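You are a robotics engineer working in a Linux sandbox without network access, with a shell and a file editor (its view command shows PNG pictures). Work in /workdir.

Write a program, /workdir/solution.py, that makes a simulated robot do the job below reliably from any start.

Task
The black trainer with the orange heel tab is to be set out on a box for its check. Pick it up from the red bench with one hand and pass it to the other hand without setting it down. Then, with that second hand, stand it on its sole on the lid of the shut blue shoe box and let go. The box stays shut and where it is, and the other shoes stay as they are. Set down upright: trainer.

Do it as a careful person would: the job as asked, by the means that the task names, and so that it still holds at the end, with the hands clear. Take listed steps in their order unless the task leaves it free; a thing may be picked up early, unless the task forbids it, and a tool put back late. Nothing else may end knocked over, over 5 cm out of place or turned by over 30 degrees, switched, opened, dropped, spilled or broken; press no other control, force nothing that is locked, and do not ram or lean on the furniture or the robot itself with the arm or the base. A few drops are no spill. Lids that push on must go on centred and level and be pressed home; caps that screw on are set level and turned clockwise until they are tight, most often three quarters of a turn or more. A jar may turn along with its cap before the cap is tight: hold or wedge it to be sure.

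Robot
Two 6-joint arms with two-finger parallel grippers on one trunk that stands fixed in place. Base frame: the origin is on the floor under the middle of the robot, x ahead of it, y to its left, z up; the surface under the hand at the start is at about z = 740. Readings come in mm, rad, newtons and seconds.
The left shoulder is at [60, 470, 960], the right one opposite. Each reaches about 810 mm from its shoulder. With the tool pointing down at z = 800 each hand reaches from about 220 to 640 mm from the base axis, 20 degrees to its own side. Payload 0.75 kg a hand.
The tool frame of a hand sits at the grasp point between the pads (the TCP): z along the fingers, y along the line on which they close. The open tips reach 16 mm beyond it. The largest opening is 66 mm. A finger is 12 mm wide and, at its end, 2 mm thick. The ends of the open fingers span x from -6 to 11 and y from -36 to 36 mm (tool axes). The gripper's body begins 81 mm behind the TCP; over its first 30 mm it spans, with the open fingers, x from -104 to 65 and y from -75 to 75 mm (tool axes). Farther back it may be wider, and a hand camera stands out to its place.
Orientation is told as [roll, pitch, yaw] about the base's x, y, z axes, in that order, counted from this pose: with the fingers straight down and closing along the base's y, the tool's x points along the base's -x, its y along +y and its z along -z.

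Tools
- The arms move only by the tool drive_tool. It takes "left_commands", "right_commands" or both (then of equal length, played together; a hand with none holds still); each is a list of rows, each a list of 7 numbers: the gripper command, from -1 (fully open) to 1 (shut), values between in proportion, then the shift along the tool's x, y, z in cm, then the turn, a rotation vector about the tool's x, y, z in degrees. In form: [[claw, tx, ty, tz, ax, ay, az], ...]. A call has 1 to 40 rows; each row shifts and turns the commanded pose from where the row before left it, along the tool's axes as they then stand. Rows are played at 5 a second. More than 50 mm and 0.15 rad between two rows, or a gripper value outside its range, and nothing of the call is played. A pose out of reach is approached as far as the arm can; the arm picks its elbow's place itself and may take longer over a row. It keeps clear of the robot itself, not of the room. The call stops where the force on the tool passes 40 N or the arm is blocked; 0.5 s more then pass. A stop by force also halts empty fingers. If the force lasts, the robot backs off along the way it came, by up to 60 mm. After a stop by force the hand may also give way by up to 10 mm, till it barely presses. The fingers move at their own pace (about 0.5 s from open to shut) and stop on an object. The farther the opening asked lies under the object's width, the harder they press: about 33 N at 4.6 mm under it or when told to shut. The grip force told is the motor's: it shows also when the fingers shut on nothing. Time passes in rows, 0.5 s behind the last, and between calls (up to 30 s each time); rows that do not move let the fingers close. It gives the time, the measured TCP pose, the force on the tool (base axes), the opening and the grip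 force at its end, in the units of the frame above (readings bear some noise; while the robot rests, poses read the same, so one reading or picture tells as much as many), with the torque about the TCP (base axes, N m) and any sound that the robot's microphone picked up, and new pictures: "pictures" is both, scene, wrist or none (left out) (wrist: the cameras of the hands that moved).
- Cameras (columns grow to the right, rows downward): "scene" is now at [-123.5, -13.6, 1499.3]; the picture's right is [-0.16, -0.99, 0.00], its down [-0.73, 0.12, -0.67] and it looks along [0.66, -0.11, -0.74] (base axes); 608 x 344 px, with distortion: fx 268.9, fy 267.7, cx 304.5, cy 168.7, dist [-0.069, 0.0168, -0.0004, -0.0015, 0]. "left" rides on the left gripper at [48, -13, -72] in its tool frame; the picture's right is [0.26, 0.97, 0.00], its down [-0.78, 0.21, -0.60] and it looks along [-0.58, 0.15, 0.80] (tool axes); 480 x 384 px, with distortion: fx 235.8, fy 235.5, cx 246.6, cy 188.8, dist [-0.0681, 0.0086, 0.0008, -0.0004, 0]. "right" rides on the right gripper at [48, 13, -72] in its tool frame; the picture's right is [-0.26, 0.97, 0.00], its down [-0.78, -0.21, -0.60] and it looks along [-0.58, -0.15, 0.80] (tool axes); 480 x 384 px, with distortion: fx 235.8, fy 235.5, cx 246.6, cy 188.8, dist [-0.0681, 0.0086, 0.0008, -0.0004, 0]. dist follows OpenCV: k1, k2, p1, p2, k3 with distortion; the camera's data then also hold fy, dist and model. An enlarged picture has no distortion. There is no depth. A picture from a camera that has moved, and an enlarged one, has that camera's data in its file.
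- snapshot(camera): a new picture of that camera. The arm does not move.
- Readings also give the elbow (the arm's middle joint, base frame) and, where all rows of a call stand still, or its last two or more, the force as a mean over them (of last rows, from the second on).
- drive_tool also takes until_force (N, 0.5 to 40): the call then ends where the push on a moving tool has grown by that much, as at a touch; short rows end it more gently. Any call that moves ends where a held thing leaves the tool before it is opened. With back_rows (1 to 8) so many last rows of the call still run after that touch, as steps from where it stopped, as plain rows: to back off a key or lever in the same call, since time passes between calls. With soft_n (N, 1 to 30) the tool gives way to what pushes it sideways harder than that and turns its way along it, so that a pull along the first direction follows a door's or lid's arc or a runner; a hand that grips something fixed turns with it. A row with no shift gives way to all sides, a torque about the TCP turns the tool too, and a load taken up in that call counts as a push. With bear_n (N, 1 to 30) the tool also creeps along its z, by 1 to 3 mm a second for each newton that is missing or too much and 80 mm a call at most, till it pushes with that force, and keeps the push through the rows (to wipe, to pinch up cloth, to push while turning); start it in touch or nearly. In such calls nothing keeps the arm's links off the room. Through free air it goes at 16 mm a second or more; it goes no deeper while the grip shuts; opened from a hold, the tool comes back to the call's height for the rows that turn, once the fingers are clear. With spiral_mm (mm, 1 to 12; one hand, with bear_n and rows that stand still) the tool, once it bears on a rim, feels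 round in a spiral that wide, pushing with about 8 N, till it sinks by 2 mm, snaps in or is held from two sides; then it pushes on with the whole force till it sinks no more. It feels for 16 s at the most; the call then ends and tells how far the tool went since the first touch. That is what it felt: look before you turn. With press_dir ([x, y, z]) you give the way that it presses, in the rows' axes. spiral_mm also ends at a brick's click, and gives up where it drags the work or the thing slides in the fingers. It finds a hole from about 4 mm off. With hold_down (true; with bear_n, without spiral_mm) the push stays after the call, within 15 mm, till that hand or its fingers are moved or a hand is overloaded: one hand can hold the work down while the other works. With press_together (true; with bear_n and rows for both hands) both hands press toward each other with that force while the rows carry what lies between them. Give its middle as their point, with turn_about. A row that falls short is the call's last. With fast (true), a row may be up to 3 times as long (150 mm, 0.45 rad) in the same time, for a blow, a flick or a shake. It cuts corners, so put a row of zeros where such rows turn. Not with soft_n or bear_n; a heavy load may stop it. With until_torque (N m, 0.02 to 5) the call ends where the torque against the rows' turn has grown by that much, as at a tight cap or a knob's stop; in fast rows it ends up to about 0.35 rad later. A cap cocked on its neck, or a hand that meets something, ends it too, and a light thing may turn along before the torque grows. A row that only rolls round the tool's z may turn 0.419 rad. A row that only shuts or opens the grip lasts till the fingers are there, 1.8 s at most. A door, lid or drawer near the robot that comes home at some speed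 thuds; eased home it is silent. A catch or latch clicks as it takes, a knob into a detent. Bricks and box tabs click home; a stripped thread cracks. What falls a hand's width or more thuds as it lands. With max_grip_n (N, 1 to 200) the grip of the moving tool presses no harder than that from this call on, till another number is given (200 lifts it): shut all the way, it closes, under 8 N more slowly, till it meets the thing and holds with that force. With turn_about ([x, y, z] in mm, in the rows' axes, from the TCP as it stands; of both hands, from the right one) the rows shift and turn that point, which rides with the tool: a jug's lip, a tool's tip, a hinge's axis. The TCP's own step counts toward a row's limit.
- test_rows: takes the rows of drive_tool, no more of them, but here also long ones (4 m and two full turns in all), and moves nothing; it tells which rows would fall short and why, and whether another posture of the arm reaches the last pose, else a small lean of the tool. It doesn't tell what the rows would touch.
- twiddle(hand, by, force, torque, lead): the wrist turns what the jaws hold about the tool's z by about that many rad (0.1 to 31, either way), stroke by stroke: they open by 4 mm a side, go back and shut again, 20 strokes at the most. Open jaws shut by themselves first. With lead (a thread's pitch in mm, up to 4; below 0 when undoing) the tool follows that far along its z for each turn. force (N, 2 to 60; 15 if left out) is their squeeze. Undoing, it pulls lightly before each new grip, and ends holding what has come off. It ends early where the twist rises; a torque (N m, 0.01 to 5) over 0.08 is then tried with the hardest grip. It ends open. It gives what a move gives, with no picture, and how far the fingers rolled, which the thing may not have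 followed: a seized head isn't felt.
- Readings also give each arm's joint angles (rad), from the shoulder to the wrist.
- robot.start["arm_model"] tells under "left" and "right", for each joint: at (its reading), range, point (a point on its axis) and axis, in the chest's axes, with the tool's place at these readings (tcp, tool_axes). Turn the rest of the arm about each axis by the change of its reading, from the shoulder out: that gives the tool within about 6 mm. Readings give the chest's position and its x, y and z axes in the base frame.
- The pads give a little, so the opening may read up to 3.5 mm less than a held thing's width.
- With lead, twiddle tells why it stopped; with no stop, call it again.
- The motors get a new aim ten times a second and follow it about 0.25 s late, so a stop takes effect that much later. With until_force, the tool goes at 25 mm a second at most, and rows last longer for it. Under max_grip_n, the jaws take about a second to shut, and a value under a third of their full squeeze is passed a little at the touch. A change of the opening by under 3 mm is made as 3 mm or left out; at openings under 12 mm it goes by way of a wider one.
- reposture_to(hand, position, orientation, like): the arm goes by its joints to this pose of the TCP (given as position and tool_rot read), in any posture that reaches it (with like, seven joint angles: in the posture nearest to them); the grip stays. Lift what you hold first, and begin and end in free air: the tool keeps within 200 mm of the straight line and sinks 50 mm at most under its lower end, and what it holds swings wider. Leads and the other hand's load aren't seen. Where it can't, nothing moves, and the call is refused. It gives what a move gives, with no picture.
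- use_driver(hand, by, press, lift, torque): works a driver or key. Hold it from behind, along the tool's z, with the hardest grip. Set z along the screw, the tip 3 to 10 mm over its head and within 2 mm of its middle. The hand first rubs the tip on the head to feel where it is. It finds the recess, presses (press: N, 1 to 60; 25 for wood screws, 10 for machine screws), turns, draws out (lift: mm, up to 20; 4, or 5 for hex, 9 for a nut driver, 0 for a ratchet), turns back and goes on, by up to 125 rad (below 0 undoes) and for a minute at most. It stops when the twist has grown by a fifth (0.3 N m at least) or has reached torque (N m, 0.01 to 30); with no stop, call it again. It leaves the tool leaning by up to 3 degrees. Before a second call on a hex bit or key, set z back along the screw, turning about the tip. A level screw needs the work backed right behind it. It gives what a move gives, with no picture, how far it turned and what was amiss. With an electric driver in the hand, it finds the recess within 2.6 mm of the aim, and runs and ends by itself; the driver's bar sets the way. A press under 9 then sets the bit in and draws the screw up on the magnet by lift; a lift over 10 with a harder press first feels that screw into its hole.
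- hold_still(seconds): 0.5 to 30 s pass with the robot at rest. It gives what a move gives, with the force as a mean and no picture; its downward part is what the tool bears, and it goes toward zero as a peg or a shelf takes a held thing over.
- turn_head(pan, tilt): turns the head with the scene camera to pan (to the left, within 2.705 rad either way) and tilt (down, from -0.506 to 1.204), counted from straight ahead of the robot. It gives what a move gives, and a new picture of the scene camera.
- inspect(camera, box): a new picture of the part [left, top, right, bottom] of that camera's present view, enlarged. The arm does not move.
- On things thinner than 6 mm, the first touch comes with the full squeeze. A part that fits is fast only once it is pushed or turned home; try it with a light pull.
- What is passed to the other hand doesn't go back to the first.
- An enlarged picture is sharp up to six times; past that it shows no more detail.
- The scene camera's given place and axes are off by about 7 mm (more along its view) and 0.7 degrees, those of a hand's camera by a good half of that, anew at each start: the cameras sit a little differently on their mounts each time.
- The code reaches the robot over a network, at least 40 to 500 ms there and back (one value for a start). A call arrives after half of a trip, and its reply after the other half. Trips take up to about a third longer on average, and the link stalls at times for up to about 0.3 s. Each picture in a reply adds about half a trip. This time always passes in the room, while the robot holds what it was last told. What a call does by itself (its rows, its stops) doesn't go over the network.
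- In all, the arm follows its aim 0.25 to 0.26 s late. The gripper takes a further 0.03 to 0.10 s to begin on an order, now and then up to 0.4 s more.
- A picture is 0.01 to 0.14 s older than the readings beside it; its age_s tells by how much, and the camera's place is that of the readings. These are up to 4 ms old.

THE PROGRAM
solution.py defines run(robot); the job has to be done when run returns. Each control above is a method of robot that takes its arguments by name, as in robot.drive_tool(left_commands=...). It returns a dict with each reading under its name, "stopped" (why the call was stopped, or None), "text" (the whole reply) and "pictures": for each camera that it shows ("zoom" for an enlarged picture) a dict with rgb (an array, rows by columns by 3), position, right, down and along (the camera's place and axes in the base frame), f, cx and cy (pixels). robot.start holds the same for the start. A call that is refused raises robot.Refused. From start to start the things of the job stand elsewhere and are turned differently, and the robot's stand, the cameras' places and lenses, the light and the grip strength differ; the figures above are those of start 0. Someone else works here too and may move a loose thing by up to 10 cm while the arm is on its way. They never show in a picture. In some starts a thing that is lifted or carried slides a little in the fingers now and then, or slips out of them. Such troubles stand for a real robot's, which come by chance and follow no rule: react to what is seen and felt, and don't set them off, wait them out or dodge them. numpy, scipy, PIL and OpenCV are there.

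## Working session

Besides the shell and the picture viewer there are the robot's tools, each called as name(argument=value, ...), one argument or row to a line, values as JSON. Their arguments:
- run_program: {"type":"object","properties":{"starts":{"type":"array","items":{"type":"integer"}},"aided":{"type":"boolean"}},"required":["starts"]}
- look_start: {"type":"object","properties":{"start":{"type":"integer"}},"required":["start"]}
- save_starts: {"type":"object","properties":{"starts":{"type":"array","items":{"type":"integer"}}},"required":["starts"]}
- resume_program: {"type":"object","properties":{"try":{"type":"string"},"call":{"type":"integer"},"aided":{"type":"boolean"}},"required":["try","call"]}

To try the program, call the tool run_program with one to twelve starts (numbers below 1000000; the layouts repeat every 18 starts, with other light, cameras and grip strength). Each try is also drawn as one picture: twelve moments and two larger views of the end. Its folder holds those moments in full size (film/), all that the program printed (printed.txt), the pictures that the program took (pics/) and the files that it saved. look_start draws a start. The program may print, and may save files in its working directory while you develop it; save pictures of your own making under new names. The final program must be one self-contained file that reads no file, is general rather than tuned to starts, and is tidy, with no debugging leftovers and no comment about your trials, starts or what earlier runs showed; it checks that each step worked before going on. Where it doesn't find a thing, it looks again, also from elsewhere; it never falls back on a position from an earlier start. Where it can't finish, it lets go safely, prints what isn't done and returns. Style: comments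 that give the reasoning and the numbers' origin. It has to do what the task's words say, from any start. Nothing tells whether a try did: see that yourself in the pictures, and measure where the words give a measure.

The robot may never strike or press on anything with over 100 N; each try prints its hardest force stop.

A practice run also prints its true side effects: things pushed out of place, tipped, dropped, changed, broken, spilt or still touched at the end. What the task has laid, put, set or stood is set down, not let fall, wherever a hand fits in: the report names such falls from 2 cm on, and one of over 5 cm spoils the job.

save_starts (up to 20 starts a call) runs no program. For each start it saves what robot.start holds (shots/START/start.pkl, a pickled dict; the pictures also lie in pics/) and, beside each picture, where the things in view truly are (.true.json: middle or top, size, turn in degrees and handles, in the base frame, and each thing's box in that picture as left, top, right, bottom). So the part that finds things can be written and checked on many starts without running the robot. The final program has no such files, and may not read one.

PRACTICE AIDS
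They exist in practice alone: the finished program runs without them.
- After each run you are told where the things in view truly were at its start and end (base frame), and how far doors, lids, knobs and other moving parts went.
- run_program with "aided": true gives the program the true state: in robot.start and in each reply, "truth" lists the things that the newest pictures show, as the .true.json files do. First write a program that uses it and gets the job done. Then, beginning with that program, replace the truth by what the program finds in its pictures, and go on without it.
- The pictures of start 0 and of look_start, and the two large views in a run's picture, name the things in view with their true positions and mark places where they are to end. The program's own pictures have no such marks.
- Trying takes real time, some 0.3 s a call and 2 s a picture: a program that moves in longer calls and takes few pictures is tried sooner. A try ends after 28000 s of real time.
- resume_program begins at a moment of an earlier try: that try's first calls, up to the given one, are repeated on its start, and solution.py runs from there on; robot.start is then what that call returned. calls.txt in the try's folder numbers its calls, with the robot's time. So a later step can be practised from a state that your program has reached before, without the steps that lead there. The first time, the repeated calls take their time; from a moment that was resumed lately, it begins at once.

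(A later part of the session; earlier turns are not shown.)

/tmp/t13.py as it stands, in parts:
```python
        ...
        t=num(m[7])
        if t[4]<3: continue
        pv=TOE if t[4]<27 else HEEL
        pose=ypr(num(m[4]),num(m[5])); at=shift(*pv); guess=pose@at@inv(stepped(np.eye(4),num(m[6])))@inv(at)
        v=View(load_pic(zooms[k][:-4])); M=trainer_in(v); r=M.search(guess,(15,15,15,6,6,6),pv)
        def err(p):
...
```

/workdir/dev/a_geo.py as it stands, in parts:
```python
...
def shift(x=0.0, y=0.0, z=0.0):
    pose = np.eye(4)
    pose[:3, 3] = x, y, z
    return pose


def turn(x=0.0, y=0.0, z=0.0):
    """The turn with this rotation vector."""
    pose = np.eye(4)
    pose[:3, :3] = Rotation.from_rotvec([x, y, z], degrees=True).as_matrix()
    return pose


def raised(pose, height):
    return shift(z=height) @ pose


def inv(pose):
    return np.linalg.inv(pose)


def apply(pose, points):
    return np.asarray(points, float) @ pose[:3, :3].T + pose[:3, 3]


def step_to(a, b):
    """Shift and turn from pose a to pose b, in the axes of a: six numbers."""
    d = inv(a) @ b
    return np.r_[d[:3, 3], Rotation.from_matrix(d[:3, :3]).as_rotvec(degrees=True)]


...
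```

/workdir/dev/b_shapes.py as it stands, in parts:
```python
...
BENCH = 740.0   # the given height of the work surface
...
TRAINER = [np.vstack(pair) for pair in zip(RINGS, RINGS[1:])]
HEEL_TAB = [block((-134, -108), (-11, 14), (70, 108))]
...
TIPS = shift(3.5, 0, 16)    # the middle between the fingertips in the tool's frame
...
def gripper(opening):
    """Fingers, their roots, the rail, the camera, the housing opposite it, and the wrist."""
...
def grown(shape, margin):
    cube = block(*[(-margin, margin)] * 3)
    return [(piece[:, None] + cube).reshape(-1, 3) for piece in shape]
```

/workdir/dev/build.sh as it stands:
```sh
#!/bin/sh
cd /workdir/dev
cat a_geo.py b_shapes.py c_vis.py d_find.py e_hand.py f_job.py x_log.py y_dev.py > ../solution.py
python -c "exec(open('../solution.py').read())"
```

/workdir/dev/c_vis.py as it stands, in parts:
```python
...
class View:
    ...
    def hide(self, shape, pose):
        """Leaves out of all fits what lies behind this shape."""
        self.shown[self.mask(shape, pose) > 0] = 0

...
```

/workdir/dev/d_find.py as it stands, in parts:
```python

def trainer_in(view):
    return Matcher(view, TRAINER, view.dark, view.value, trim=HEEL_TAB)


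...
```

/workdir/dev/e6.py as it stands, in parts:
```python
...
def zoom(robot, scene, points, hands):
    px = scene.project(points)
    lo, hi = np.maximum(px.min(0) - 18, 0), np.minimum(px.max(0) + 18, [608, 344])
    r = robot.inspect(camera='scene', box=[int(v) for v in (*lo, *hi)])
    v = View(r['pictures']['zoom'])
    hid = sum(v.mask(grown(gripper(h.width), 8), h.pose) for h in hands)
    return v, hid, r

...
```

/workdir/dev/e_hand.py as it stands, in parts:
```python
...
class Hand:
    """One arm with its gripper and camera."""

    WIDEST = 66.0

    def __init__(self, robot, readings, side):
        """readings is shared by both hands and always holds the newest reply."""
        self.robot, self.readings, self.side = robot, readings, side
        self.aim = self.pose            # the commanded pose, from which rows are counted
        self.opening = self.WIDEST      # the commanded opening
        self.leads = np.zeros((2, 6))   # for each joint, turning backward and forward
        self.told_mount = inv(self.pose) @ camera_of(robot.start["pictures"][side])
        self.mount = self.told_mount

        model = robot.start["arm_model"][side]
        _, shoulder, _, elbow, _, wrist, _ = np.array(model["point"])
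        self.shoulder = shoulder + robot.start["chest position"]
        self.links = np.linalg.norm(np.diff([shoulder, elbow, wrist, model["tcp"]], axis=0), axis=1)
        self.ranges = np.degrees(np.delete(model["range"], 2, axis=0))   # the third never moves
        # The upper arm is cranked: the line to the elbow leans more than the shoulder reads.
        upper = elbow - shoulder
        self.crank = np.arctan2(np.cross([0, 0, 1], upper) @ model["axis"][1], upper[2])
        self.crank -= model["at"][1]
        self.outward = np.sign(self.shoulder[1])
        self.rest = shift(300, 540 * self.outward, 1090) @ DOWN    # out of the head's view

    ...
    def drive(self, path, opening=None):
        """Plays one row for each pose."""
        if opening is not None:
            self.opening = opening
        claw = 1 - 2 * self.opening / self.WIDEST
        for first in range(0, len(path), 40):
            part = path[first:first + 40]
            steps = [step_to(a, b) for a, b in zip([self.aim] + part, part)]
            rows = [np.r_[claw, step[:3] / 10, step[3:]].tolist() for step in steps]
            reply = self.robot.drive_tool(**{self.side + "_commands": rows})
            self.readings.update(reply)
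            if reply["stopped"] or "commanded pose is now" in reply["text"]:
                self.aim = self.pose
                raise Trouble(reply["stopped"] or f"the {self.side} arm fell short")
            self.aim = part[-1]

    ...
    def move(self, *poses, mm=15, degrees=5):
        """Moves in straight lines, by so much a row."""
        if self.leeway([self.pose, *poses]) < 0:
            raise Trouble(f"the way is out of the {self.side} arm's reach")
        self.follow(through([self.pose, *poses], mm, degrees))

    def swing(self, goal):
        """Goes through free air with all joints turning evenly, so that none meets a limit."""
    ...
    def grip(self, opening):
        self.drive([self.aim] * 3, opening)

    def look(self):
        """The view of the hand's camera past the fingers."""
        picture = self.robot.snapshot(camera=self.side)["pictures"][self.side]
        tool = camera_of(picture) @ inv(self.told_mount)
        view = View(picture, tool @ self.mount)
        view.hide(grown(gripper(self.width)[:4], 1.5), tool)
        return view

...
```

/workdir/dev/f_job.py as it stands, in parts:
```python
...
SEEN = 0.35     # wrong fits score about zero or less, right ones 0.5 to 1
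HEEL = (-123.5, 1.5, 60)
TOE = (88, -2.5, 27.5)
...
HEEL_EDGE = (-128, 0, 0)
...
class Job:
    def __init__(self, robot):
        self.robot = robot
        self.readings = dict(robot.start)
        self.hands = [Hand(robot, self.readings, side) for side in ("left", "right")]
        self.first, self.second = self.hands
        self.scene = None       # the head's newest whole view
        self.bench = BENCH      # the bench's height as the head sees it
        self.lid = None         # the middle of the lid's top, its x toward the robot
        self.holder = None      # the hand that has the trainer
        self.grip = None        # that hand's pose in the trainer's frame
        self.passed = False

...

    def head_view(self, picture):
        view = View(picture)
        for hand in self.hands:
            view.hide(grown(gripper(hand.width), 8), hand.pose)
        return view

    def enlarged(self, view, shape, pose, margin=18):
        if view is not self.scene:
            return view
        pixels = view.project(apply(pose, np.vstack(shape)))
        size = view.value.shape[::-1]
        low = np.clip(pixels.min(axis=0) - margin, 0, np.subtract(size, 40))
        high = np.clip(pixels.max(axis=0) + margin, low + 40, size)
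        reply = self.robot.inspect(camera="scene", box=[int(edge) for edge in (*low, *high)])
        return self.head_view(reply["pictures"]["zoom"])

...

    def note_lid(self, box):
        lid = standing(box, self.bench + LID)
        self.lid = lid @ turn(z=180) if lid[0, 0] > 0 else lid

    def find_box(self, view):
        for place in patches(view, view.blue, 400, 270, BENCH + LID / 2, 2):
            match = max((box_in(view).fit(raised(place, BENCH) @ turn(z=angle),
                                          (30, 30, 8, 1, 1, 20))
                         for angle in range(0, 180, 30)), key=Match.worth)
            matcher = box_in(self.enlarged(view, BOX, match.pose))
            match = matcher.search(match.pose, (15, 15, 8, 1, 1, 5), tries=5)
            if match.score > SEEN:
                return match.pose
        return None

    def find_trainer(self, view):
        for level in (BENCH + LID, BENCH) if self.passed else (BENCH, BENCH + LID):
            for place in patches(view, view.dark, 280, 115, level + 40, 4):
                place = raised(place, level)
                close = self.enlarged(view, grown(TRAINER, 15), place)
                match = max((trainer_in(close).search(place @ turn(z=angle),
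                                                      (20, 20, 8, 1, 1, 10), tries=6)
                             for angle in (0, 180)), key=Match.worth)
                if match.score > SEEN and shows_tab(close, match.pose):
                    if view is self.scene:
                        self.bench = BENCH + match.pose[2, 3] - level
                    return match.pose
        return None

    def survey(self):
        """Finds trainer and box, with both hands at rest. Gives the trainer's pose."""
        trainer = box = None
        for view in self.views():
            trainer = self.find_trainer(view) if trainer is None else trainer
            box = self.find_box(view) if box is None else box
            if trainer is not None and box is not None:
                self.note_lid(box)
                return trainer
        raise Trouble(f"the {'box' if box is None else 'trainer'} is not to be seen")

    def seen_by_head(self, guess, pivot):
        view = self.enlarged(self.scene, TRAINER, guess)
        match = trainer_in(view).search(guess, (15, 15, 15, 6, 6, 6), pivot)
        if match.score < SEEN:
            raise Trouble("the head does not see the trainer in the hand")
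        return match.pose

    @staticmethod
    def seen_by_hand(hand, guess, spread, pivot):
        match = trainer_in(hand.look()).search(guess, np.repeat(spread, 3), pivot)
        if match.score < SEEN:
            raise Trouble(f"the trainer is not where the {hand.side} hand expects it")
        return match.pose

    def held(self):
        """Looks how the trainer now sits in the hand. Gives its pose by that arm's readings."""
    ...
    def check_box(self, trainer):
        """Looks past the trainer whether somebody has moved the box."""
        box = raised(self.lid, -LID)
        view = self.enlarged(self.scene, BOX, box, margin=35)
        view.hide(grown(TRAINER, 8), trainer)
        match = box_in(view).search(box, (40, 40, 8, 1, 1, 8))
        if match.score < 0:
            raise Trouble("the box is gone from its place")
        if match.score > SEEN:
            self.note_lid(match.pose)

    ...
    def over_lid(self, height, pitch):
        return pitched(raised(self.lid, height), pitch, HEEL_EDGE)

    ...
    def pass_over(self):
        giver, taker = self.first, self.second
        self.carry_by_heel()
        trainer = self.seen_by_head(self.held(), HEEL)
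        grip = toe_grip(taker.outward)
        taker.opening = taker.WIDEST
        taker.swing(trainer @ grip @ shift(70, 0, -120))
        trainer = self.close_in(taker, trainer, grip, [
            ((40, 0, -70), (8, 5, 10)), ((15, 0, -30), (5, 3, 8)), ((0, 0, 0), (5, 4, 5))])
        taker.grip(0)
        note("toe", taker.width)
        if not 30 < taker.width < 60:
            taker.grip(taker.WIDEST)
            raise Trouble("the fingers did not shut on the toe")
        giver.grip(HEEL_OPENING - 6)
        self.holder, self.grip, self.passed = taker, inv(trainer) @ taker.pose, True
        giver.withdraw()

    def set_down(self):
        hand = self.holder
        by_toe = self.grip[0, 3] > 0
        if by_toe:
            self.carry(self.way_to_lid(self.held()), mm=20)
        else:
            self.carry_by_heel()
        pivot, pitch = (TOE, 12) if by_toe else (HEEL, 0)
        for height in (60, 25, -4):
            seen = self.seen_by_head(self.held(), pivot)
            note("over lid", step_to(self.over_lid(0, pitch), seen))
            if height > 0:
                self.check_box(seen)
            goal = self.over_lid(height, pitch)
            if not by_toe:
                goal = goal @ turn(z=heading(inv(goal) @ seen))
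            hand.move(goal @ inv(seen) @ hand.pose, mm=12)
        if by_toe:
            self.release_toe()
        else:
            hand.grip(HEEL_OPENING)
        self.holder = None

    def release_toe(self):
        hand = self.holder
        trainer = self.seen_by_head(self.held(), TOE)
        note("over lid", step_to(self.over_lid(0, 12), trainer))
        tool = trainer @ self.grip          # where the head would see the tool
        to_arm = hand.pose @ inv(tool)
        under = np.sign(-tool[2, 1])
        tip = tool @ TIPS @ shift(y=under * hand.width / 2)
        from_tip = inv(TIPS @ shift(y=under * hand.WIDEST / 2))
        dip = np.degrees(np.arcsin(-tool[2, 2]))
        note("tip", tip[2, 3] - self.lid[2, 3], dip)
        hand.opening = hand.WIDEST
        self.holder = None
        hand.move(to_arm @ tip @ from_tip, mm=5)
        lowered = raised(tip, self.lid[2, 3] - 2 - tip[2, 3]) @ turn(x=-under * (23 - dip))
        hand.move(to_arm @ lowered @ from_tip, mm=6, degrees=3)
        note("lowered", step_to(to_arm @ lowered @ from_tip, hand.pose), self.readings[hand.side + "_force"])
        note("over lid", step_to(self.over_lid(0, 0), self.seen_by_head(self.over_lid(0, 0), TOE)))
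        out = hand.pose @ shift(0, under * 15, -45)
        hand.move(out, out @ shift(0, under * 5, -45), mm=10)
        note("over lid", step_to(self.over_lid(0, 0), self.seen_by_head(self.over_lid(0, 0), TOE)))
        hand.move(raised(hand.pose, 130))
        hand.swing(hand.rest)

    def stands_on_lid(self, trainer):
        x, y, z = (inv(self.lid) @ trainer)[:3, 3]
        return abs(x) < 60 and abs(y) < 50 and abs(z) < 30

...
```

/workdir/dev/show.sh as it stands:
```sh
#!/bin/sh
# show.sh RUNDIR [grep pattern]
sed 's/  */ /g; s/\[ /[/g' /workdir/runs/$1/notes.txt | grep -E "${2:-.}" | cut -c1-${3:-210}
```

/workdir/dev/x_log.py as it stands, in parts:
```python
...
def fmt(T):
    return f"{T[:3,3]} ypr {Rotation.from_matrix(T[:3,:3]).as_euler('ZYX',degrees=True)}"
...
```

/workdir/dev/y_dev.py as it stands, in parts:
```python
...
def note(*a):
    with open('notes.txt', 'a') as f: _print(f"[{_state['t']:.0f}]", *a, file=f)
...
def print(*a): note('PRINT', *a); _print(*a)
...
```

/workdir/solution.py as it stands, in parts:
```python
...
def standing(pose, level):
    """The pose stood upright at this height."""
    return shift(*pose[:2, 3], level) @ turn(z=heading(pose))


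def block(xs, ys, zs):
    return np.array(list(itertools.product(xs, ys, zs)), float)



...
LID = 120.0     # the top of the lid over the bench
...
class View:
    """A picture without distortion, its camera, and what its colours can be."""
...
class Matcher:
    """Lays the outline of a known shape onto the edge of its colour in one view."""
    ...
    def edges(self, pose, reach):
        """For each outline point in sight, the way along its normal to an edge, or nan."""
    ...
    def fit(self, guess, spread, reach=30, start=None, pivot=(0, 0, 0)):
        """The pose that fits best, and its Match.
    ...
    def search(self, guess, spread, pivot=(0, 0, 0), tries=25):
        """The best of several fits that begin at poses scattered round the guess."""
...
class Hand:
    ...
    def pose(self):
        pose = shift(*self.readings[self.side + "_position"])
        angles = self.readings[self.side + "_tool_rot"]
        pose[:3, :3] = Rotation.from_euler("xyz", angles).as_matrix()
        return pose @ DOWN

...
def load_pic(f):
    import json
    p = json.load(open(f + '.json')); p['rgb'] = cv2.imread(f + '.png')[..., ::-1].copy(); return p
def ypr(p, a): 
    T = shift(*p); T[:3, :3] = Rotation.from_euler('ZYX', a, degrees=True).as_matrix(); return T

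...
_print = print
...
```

View /tmp/m.png

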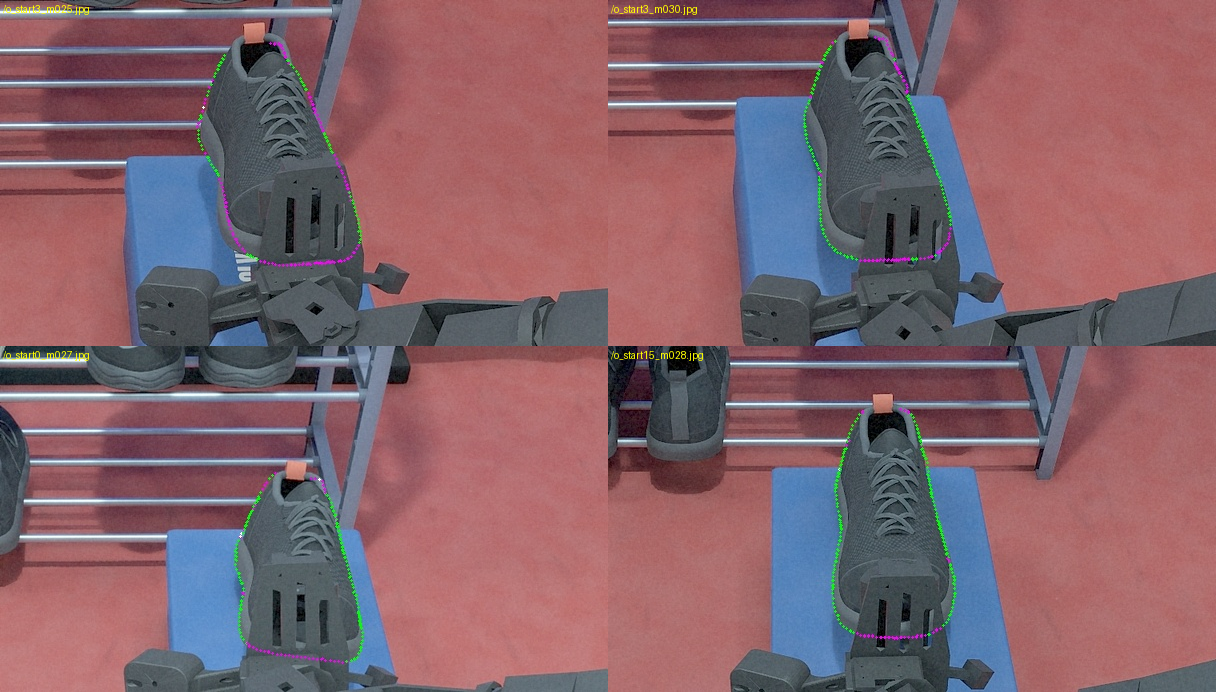

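```bash
cd /workdir/dev && cat > /tmp/t14.py <<'E'
exec(open('../solution.py').read())
Matcher.search=_search
import re,glob,os,sys
num=lambda s:[float(x) for x in re.findall(r'-?\d+\.?\d*',s)]
ref={0:0.5,10:5,13:-2,14:4,15:14,3:17,6:14,7:5.5}
D=[]
for s in ref:
    run=f'../runs/014_start{s}'
    l=[l for l in open(run+'/notes.txt') if ' box ' in l][0]
    zooms=sorted(glob.glob(run+'/pics/*zoom.png'))[:3]; ims=[(255*(cv2.imread(z)/255)**.6) for z in zooms]
    m=re.search(r'(m\d+) box (\d+) (\S+) \[(.*?)\] ypr \[(.*?)\]',l)
    o=cv2.imread(f'{run}/{m[1]}.jpg').astype(float)
    k=np.argmin([np.abs(o-i).mean() if i.shape==o.shape else 1e9 for i in ims])
    D.append((View(load_pic(zooms[k][:-4])),ypr(num(m[4]),num(m[5])),ref[s]))
    if s==10: cv2.imwrite('/tmp/b10.png',cv2.resize(cv2.imread(zooms[k])[:,120:500],None,fx=3,fy=3,interpolation=cv2.INTER_CUBIC))
def mk(c,b,d=0):
    return [np.vstack([block((-159.5+d,159.5-d),(-99.5+d,99.5-d),(84,LID-c)),block((-159.5+d+c,159.5-d-c),(-99.5+d+c,99.5-d-c),(LID,))]),block((-155.5+b,155.5-b),(-95.5+b,95.5-b),(0,84))]
for c,b,d in [(0,0,0),(3,0,0),(5,0,0),(3,2,0),(0,3,0),(3,4,0),(0,1.5,1.5),(4,2,0)]:
    e=[];rs=[]
    for v,p,r in D:
        M=Matcher(v,mk(c,b,d),v.blue,-v.blueness); m=M.fit(standing(p,740),(15,15,8,1,1,5))
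        e.append(m.pose[2,3]-740-r); w=M.edges(m.pose,6)[2]; rs.append(np.nanmean(np.abs(w)))
    _print(c,b,d,np.array(e),f'{np.mean(e):.1f} {np.std(e):.1f} res {np.mean(rs):.2f}')
E
python /tmp/t14.py
```

```text
0 0 0 [ -6.6 -14.6 -11.7  -5.4  -7.2 -10.3  -5.4  -9.6] -8.8 3.1 res 0.22
3 0 0 [ -3.3 -10.3  -7.8  -2.2  -4.   -6.7  -2.3  -5.9] -5.3 2.7 res 0.28
5 0 0 [-1.2 -7.2 -5.   0.  -1.8 -4.3 -0.2 -3.4] -2.9 2.4 res 0.32
3 2 0 [-0.9 -5.5 -3.1 -0.5 -2.2 -2.5 -0.5 -3.5] -2.4 1.6 res 0.31
0 3 0 [-3.9 -8.  -5.  -3.6 -5.4 -4.6 -3.5 -6.6] -5.1 1.5 res 0.42
3 4 0 [ 0.8 -0.8  1.5  0.1 -1.8  1.7 -0.1 -1.7] -0.0 1.2 res 0.56
0 1.5 1.5 [-1.2 -7.3 -4.6  2.5  0.6 -3.1  2.5 -1.7] -1.5 3.2 res 0.23
4 2 0 [ 0.3 -3.9 -1.7  0.6 -1.1 -1.2  0.6 -2.3] -1.1 1.5 res 0.31
```

View /tmp/b10.png

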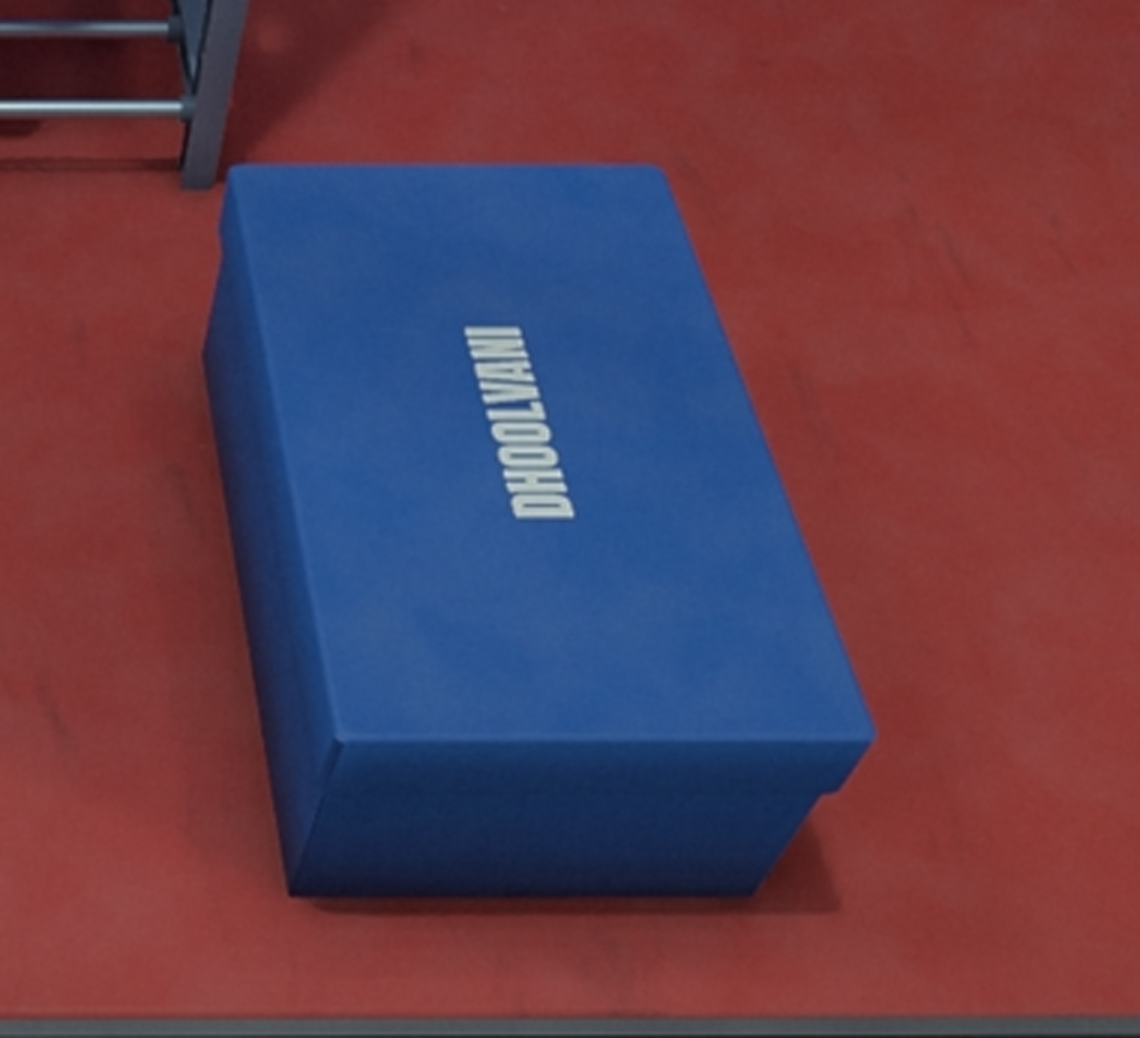

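```bash
cd /workdir/dev && sed -i 's/M=trainer_in(v); r=/M=Matcher(v,TRAINER,v.dark,v.value,trim=HEEL_TAB+[apply(toe_grip(-1),p) for p in gripper(40)[:5]]); r=/; s/if t\[4\]<3: continue/if t[4]<8 or t[4]>26: continue/' /tmp/t13.py && python /tmp/t13.py | sed 's/\(m0[0-9]*\) .*|/\1/'
```

```text
_start0 m027 113 0.58 [-11.    3.8  -9.   -0.6   0.6  -4.4]
_start0 m030 113 0.55 [-10.3   3.8  -8.   -0.4   0.3  -5.4]
_start0 m033 118 0.56 [-13.9   4.2  -5.   -0.    0.4  -2.7]
_start0 m036 127 0.68 [-13.    4.4  -6.6  -0.7   0.8  -5. ]
_start0 m039 118 0.58 [-18.    4.3  -2.9   0.    1.3  -0.9]
_start0 m042 123 0.63 [-13.9   4.2  -5.   -0.4   1.   -1.8]
_start0 m045 118 0.61 [-16.3   4.5  -3.3  -0.7   0.5  -0.4]
_start0 m048 130 0.70 [-16.7   5.2  -2.6   0.    0.9  -0.2]
_start0 m051 110 0.65 [-15.8   5.7  -1.2  -0.4   3.4  -5.9]
start10 m024 125 0.78 [ 2.1  6.4 -3.3  0.3 -0.8  4. ]
start10 m027 149 0.91 [-1.6  9.5  1.7 -0.8  0.2  5. ]
start10 m030 134 0.87 [-4.4 10.3  3.   0.3  0.6  4.2]
start10 m032 150 0.91 [-10.5  13.5  10.   -0.6   1.9   8.5]
start13 m025 150 0.83 [-5.1  2.2 -1.3 -0.4  0.7  1.5]
start13 m028 150 0.84 [-5.1  1.7 -0.6  0.1  1.3 -1.5]
start13 m031 156 0.89 [-5.8  2.7 -0.8 -0.6  1.5 -1.2]
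start13 m033 157 0.90 [-9.2  4.   2.  -0.1  2.   0.4]
start14 m022 199 0.87 [-8.2  8.5  2.1 -0.2  0.6  4.9]
start14 m025 223 0.88 [-9.1  9.1  3.5 -0.3 -0.1  4.5]
start14 m028 225 0.91 [-9.6  8.3  4.  -0.5  0.7  6.2]
start14 m030 217 0.91 [-11.2   8.5   4.1   0.1   0.9   7. ]
start15 m020 178 0.82 [-4.8  4.3 10.1  0.4 -0.3 14.2]
start15 m023 162 0.75 [-6.6  5.1 10.5  0.1 -1.6 17.3]
start15 m026 184 0.87 [-5.5  4.5  9.9  0.1 -0.9 16.6]
start15 m028 183 0.91 [-8.5  4.8 11.5  0.2 -0.  15.3]
_start3 m022 116 0.56 [-8.8  8.7 14.3  0.7 -3.1 23.2]
_start3 m025 128 0.68 [ 2.6  8.4  5.4  0.6 -1.9 13.6]
_start3 m028 131 0.70 [ 3.3  7.7  4.9  0.5 -1.7 11.7]
_start3 m030 138 0.71 [-8.2 10.3 13.2  0.5  0.1 17.4]
_start6 m023 165 0.76 [-5.3  1.3 10.7 -0.2 -1.1 15.2]
_start6 m026 213 0.77 [-9.   2.5 15.9 -1.5  0.4 19.3]
_start6 m029 219 0.89 [-5.7  3.2 13.6 -0.8 -0.5 18.4]
_start6 m031 232 0.91 [-6.1  3.2 15.  -1.2  0.3 17.1]
_start7 m026 114 0.58 [ 2.8  1.   5.4 -0.7 -0.2  9.3]
_start7 m029 150 0.77 [ 3.6  3.   4.8 -0.8  0.3  8.3]
_start7 m032 151 0.78 [ 0.6  4.3  8.  -0.6  1.4  7.8]
_start7 m034 172 0.91 [ 2.3  3.5  6.1 -0.7  1.   6.5]
_start7 m048 150 0.60 [ 5.8  5.8  3.1 -0.8  0.1  7.6]
```

```bash
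cd /workdir/dev && python - <<'E'
import re
def sub(f,a,b):
    s=open(f).read(); assert a in s,(f,a); open(f,'w').write(s.replace(a,b))
def between(f,a,b,new):
    s=open(f).read(); i=s.index(a); j=s.index(b,i); open(f,'w').write(s[:i]+new+s[j:])
open('ed.py','w').write('''def sub(f,a,b):
    s=open(f).read(); assert a in s,(f,a); open(f,'w').write(s.replace(a,b))
def between(f,a,b,new):
    s=open(f).read(); i=s.index(a); j=s.index(b,i); open(f,'w').write(s[:i]+new+s[j:])
''')
between('b_shapes.py','BOX = [','TIPS =','''BOX = [np.vstack([block((-159.5, 159.5), (-99.5, 99.5), (84, LID - 4)),     # rounded edges
                  block((-155.5, 155.5), (-95.5, 95.5), (LID,))]),
       block((-153.5, 153.5), (-93.5, 93.5), (0, 84))]

''')
sub('d_find.py','''def trainer_in(view):
    return Matcher(view, TRAINER, view.dark, view.value, trim=HEEL_TAB)''','''def trainer_in(view, held_by=()):
    return Matcher(view, TRAINER, view.dark, view.value, trim=[*HEEL_TAB, *held_by])''')
sub('e_hand.py','''        self.leads = np.zeros''','''        self.squeeze = self.FIRM
        self.leads = np.zeros''')
sub('e_hand.py','''    WIDEST = 66.0
''','''    WIDEST = 66.0
    FIRM = 200      # the value of max_grip_n that lifts the limit
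''')
sub('e_hand.py','''drive_tool(**{self.side + "_commands": rows})''','''drive_tool(max_grip_n=self.squeeze,
                                          **{self.side + "_commands": rows})''')
f='f_job.py'
between(f,'    def head_view','    def enlarged','')
sub(f,'self.head_view(','View(')
sub(f,'''        self.bench = BENCH      # the bench's height as the head sees it
''','')
between(f,'    def note_lid','    def find_box','')
sub(f,'''                    if view is self.scene:
                        self.bench = BENCH + match.pose[2, 3] - level
''','')
sub(f,'''                self.note_lid(box)
''','''                self.lid = standing(box, box[2, 3] + LID) @ turn(z=180 * (box[0, 0] > 0))
''')
sub(f,'''            self.note_lid(match.pose)''','''            self.lid = standing(match.pose, self.lid[2, 3])''')
sub(f,'''        view.hide(grown(TRAINER, 8), trainer)
''','''        view.hide(grown(TRAINER, 8), trainer)
        view.hide(grown(gripper(self.holder.width), 8), trainer @ self.grip)
''')
between(f,'    def seen_by_head','    @staticmethod','''    def seen_by_head(self):
        """The held trainer as the head sees it, else as the holding hand does."""
        trainer = self.held()
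        hand = [apply(self.grip, piece) for piece in gripper(self.holder.width)[:5]]
        matcher = trainer_in(self.enlarged(self.scene, TRAINER, trainer), hand)
        match = matcher.search(trainer, (15, 15, 15, 6, 6, 6), (self.grip @ TIPS)[:3, 3])
        return match.pose if match.score > SEEN else trainer

''')
sub(f,'self.seen_by_head(self.held(), HEEL)','self.seen_by_head()')
sub(f,'self.seen_by_head(self.held(), pivot)','self.seen_by_head()')
sub(f,'pivot, pitch = (TOE, 12) if by_toe else (HEEL, 0)','pitch = 12 if by_toe else 0')
between(f,'    def release_toe','    def stands_on_lid','''    def release_toe(self):
        hand = self.holder
        trainer = self.seen_by_head()
        note("over lid", step_to(self.over_lid(0, 12), trainer))
        to_arm = hand.pose @ inv(trainer @ self.grip)
        up = np.sign(self.grip[2, 1])
        tip = self.grip @ TIPS @ shift(y=up * hand.width / 2)
        dip = np.degrees(np.arcsin(-tip[2, 2]))
        note("tip", tip[:3, 3], dip)
        flat = standing(trainer @ shift(*HEEL_EDGE), self.lid[2, 3] + 4) @ inv(shift(*HEEL_EDGE))
        rolled = flat @ tip @ turn(x=up * (45 - dip)) @ inv(TIPS @ shift(y=up * 57 / 2))
        hand.squeeze = 5
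        hand.move(to_arm @ rolled, mm=5, degrees=3)
        note("rolled", step_to(to_arm @ rolled, hand.pose), hand.width, self.readings[hand.side + "_force"], self.readings[hand.side + "_grasp_force"])
        note("wrist", fmt(inv(trainer_in(hand.look()).search(to_arm @ flat, (10, 10, 10, 5, 5, 5), TOE).pose) @ hand.pose @ TIPS))
        note("over lid", step_to(self.lid, trainer_in(self.enlarged(self.scene, TRAINER, flat)).search(flat, (10, 10, 10, 5, 5, 5)).pose))
        hand.squeeze = hand.FIRM
        hand.grip(hand.WIDEST)
        self.holder = None
        hand.move(shift(*60 * flat[:3, 0]) @ hand.pose, mm=10)
        note("over lid", step_to(self.lid, trainer_in(self.enlarged(self.scene, TRAINER, flat)).search(flat, (10, 10, 10, 5, 5, 5)).pose))
        hand.move(raised(hand.pose, 130))
        hand.swing(hand.rest)

''')
E
./build.sh
```

```text
(no output)
```

run_program(
  starts=[0,3,13,10,7,16],
  aided=true,
)

```text
start 0: the program ran to its end; ended at 140 s after 64 calls; force stops 0; side effects: none; picture: runs/015_start0/film.png
truly, at the start (base frame, mm): orange-tabbed trainer middle [424.0, 211.0, 792.0], turned 105.0 degrees; box lid middle [512.0, -150.0, 842.0], turned 0.0 degrees; shoe box middle [512.0, -150.0, 798.0], turned 0.0 degrees; gym shoe middle [472.0, 448.0, 790.0], turned 0.0 degrees
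truly, at the end (base frame, mm): orange-tabbed trainer middle [506.0, -148.0, 911.0], turned 178.0 degrees; box lid middle [512.0, -150.0, 842.0], turned 0.0 degrees; gym shoe middle [472.0, 448.0, 790.0], turned 0.0 degrees
done

start 3: the program ran to its end; ended at 109 s after 65 calls; force stops 0; side effects: none; picture: runs/015_start3/film.png
truly, at the start (base frame, mm): orange-tabbed trainer middle [371.0, 83.0, 792.0], turned 143.0 degrees; box lid middle [511.0, -200.0, 842.0], turned 0.0 degrees; shoe box middle [511.0, -200.0, 798.0], turned 0.0 degrees; gym shoe middle [471.0, 398.0, 790.0], turned 0.0 degrees
truly, at the end (base frame, mm): orange-tabbed trainer middle [500.0, -200.0, 911.0], turned -178.0 degrees; box lid middle [511.0, -200.0, 842.0], turned 0.0 degrees; gym shoe middle [471.0, 398.0, 790.0], turned 0.0 degrees
done

start 13: the program ran to its end; ended at 109 s after 62 calls; force stops 0; side effects: none; picture: runs/015_start13/film.png
truly, at the start (base frame, mm): orange-tabbed trainer middle [468.0, 113.0, 792.0], turned 97.0 degrees; box lid middle [420.0, -200.0, 842.0], turned 0.0 degrees; shoe box middle [420.0, -200.0, 798.0], turned 0.0 degrees; gym shoe middle [380.0, 398.0, 790.0], turned 0.0 degrees
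truly, at the end (base frame, mm): orange-tabbed trainer middle [421.0, -196.0, 911.0], turned 180.0 degrees; box lid middle [420.0, -200.0, 842.0], turned 0.0 degrees; gym shoe middle [380.0, 398.0, 790.0], turned 0.0 degrees
done

start 10: the program ran to its end; ended at 125 s after 71 calls; force stops 0; side effects: none; picture: runs/015_start10/film.png
truly, at the start (base frame, mm): orange-tabbed trainer middle [392.0, 139.0, 792.0], turned 169.0 degrees; box lid middle [460.0, -289.0, 842.0], turned 0.0 degrees; shoe box middle [460.0, -289.0, 798.0], turned 0.0 degrees; gym shoe middle [420.0, 309.0, 790.0], turned 0.0 degrees
truly, at the end (base frame, mm): orange-tabbed trainer middle [465.0, -294.0, 911.0], turned -178.0 degrees; box lid middle [460.0, -289.0, 842.0], turned 0.0 degrees; gym shoe middle [420.0, 309.0, 790.0], turned 0.0 degrees; scrubbing brush middle [387.0, -829.0, 782.0], turned -10.0 degrees; shoe box middle [460.0, -289.0, 798.0], turned 0.0 degrees
done

start 7: the program ran to its end; ended at 112 s after 65 calls; force stops 0; side effects: none; picture: runs/015_start7/film.png
truly, at the start (base frame, mm): orange-tabbed trainer middle [345.0, 154.0, 792.0], turned 110.0 degrees; box lid middle [403.0, -150.0, 842.0], turned 0.0 degrees; shoe box middle [403.0, -150.0, 798.0], turned 0.0 degrees; gym shoe middle [363.0, 448.0, 790.0], turned 0.0 degrees
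truly, at the end (base frame, mm): orange-tabbed trainer middle [404.0, -149.0, 911.0], turned -178.0 degrees; box lid middle [403.0, -150.0, 842.0], turned 0.0 degrees; gym shoe middle [363.0, 448.0, 790.0], turned 0.0 degrees
done

start 16: the program ran to its end; ended at 111 s after 64 calls; force stops 0; side effects: none; picture: runs/015_start16/film.png
truly, at the start (base frame, mm): orange-tabbed trainer middle [527.0, 217.0, 792.0], turned -45.0 degrees; box lid middle [440.0, -150.0, 842.0], turned 0.0 degrees; shoe box middle [440.0, -150.0, 798.0], turned 0.0 degrees
truly, at the end (base frame, mm): orange-tabbed trainer middle [437.0, -151.0, 911.0], turned -179.0 degrees; box lid middle [440.0, -150.0, 842.0], turned 0.0 degrees; gym shoe middle [400.0, 448.0, 790.0], turned 0.0 degrees
done
```

```bash
cd /workdir && for r in runs/015_*; do r=${r#runs/}; echo == $r; dev/show.sh $r | grep -v follow | sed -n '/\] tip/,$p' | grep -E "tip|rolled|wrist|shoe.*\(" | head -5 | sed 's/moved \[[^]]*\]//' | cut -c1-150; done
```

```text
== 015_start0
[109] tip [83.4 -12.7 48.4] 4.143345428475297
[115] rolled [-3.2 -6.1 -4.6 1. -0.9 0.7] 56.6 [1.9, 9.7, 2.4] 6.8
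[115] wrist [100.3 -11.9 27. ] ypr [91.3 -5.3 -126.3]
[115] m030 shoe 184 0.68 [485.8 -140.7 865. ] ypr [177. -4.5 0.2]  ([510.0, -146.0, 918.0], 177.0, 4, [857.0, 980.0])
[122] m031 shoe 203 0.74 [480.6 -141.1 861.3] ypr [177.4 -1.4 -0. ]  ([506.0, -148.0, 911.0], 178.0, 0, [859.0, 963.0])
== 015_start10
[102] tip [84.3 3.5 50.3] 5.5940752688720075
[107] rolled [-1. -7.7 -5.6 1.3 -0.7 0. ] 58.0 [-6.6, -3.7, 5.1] 7.8
[107] wrist [103.1 2.8 27.7] ypr [87.4 3.9 -129.2]
[107] m035 shoe 147 0.67 [455.8 -282.1 869.8] ypr [-178.9 -1.4 0.2]  ([468.0, -294.0, 916.0], -179.0, 2, [858.0, 973.0])
[113] m036 shoe 198 0.92 [460.8 -283.6 862.4] ypr [-178.9 0. -0.6]  ([465.0, -294.0, 911.0], -178.0, 0, [859.0, 963.0])
== 015_start13
[87] tip [85.4 -0.7 50.8] 6.278972344173268
[92] rolled [-2.7 -6.5 -4.6 1. -0.8 -0.1] 60.5 [-1.3, 0.8, 1.9] 7.3
[92] wrist [98.9 -1.6 27.5] ypr [94.1 2.7 -129.2]
[92] m030 shoe 121 0.57 [413.2 -192.7 858.9] ypr [-180. 1.5 -0.5]  ([424.0, -196.0, 916.0], 179.0, 2, [858.0, 974.0])
[98] m031 shoe 174 0.77 [416.6 -193.2 856.8] ypr [179.6 -0.5 -1.1]  ([421.0, -196.0, 911.0], 180.0, 0, [859.0, 963.0])
== 015_start16
[91] tip [88.9 -7.4 50.7] 3.1483110421725393
[96] rolled [-0.2 -4.5 -3.6 1. -0.7 -0.3] 58.1 [-2.6, -1.5, -1.2] 6.8
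[96] wrist [100.5 -7. 28.6] ypr [89.3 -2.4 -127.7]
[96] m031 shoe 178 0.76 [429.8 -143.5 872.3] ypr [180. -3.9 -0.7]  ([441.0, -151.0, 918.0], -179.0, 4, [857.0, 978.0])
[101] m032 shoe 187 0.85 [427.7 -144.1 866.3] ypr [-179.6 -0.4 -0.6]  ([437.0, -151.0, 911.0], -179.0, 0, [859.0, 963.0])
== 015_start3
[87] tip [87.9 -8.4 50.9] 2.942050623635091
[92] rolled [-4.6 -6.4 -4.5 0.9 -1.3 0.1] 57.1 [1.9, 5.7, 2.7] 5.2
[92] wrist [102.4 -7.7 27.9] ypr [89.2 -5.4 -127.9]
[92] m032 shoe 117 0.53 [493.6 -186.9 881.7] ypr [-178.9 -4.6 -0.7]  ([505.0, -199.0, 920.0], -179.0, 5, [857.0, 983.0])
[98] m033 shoe 161 0.70 [486. -187. 878.5] ypr [-178.3 0.2 0.4]  ([500.0, -200.0, 911.0], -178.0, 0, [859.0, 963.0])
== 015_start7
[91] tip [83.7 -7.9 50.2] 5.6569087541754834
[96] rolled [-3.2 -6.9 -6. 1.4 -1.4 -0.3] 59.5 [-5.3, 0.7, 6.3] 7.2
[96] wrist [99.9 -3.5 28.3] ypr [89.3 -2.3 -128.3]
[96] m032 shoe 157 0.72 [407.2 -143.8 872. ] ypr [-178.7 -4.3 -0.8]  ([407.0, -148.0, 918.0], -178.0, 4, [857.0, 979.0])
[102] m033 shoe 179 0.81 [407.2 -144.8 865. ] ypr [-178.3 -0.7 -0.6]  ([404.0, -149.0, 911.0], -178.0, 0, [859.0, 963.0])
```

```bash
cd /workdir/dev && python - <<'E'
from ed import *
f='f_job.py'
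sub(f,'self.lid[2, 3] + 4)','self.lid[2, 3] + 2)')
sub(f,'''        hand.move(to_arm @ rolled, mm=5, degrees=3)
''','''        hand.move(to_arm @ rolled, mm=5, degrees=3)
        hand.move(to_arm @ rolled, mm=5, degrees=3)
''')
E
./build.sh
cat > sum.sh <<'E'
#!/bin/sh
# sum.sh RUNNO : one line of key figures per try
cd /workdir
for r in runs/$1_*; do python - $r <<'P'
import sys,re
L=open(sys.argv[1]+'/notes.txt').read().split('\n')
sc=lambda l: float(l.split()[4])
def low(sel): 
    x=[(sc(l),l.split()[1]) for l in sel]; return '%.2f(%s)'%min(x) if x else '-'
M=[l for l in L if re.search(r'\] +m\d',l)]
w=[l for l in M if ' shoe ' in l and '([' not in l]
h=[l for l in M if ' shoe ' in l and '([' in l and '740.0, 844' not in l and '859.0, 963' not in l]
g=lambda k:[l.split()[2] for l in L if re.match(r'\[\d+\] %s '%k,l)]
sl=[l.split()[-1] for l in L if ' slide ' in l]
t=[re.search(r', (\d+), \[',L[i+1])[1] for i,l in enumerate(L) if '] wrist' in l and '([' in L[i+1]]
print(sys.argv[1][9:],'fing',low([l for l in M if 'fing' in l]),'wrist',low([l for l in w if sc(l)>0]),'head',low(h),'box',low([l for l in M if ' box ' in l]),'miss',len(g('miss')),'w',*g('heel'),*sl[:2],'|',*g('toe'),*sl[-1:],'tilt',*t,'prints',len(g('PRINT'))-1)
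P
done
E
chmod +x sum.sh; ./sum.sh 015
```

```text
start0 fing 0.59(m001) wrist 0.59(m027) head 0.46(m020) box 0.89(m040) miss 7 w 15.4 15.4 15.4 | 41.9 38.1 tilt 4 prints 0
start10 fing 0.59(m001) wrist 0.61(m021) head 0.67(m035) box 0.86(m039) miss 12 w 19.1 19.1 18.9 | 42.6 39.3 tilt 2 prints 0
start13 fing 0.66(m002) wrist 0.48(m016) head 0.57(m030) box 0.88(m034) miss 7 w 13.6 12.7 12.7 | 41.9 40.3 tilt 2 prints 0
start16 fing 0.54(m001) wrist 0.57(m026) head 0.76(m031) box 0.90(m035) miss 8 w 16.0 16.0 15.3 | 42.5 39.4 tilt 4 prints 0
start3 fing 0.62(m002) wrist 0.51(m020) head 0.53(m032) box 0.89(m036) miss 9 w 13.2 12.9 12.9 | 42.1 39.5 tilt 5 prints 0
start7 fing 0.71(m002) wrist 0.57(m019) head 0.72(m032) box 0.91(m036) miss 9 w 14.5 14.5 14.2 | 42.2 39.8 tilt 4 prints 0
```

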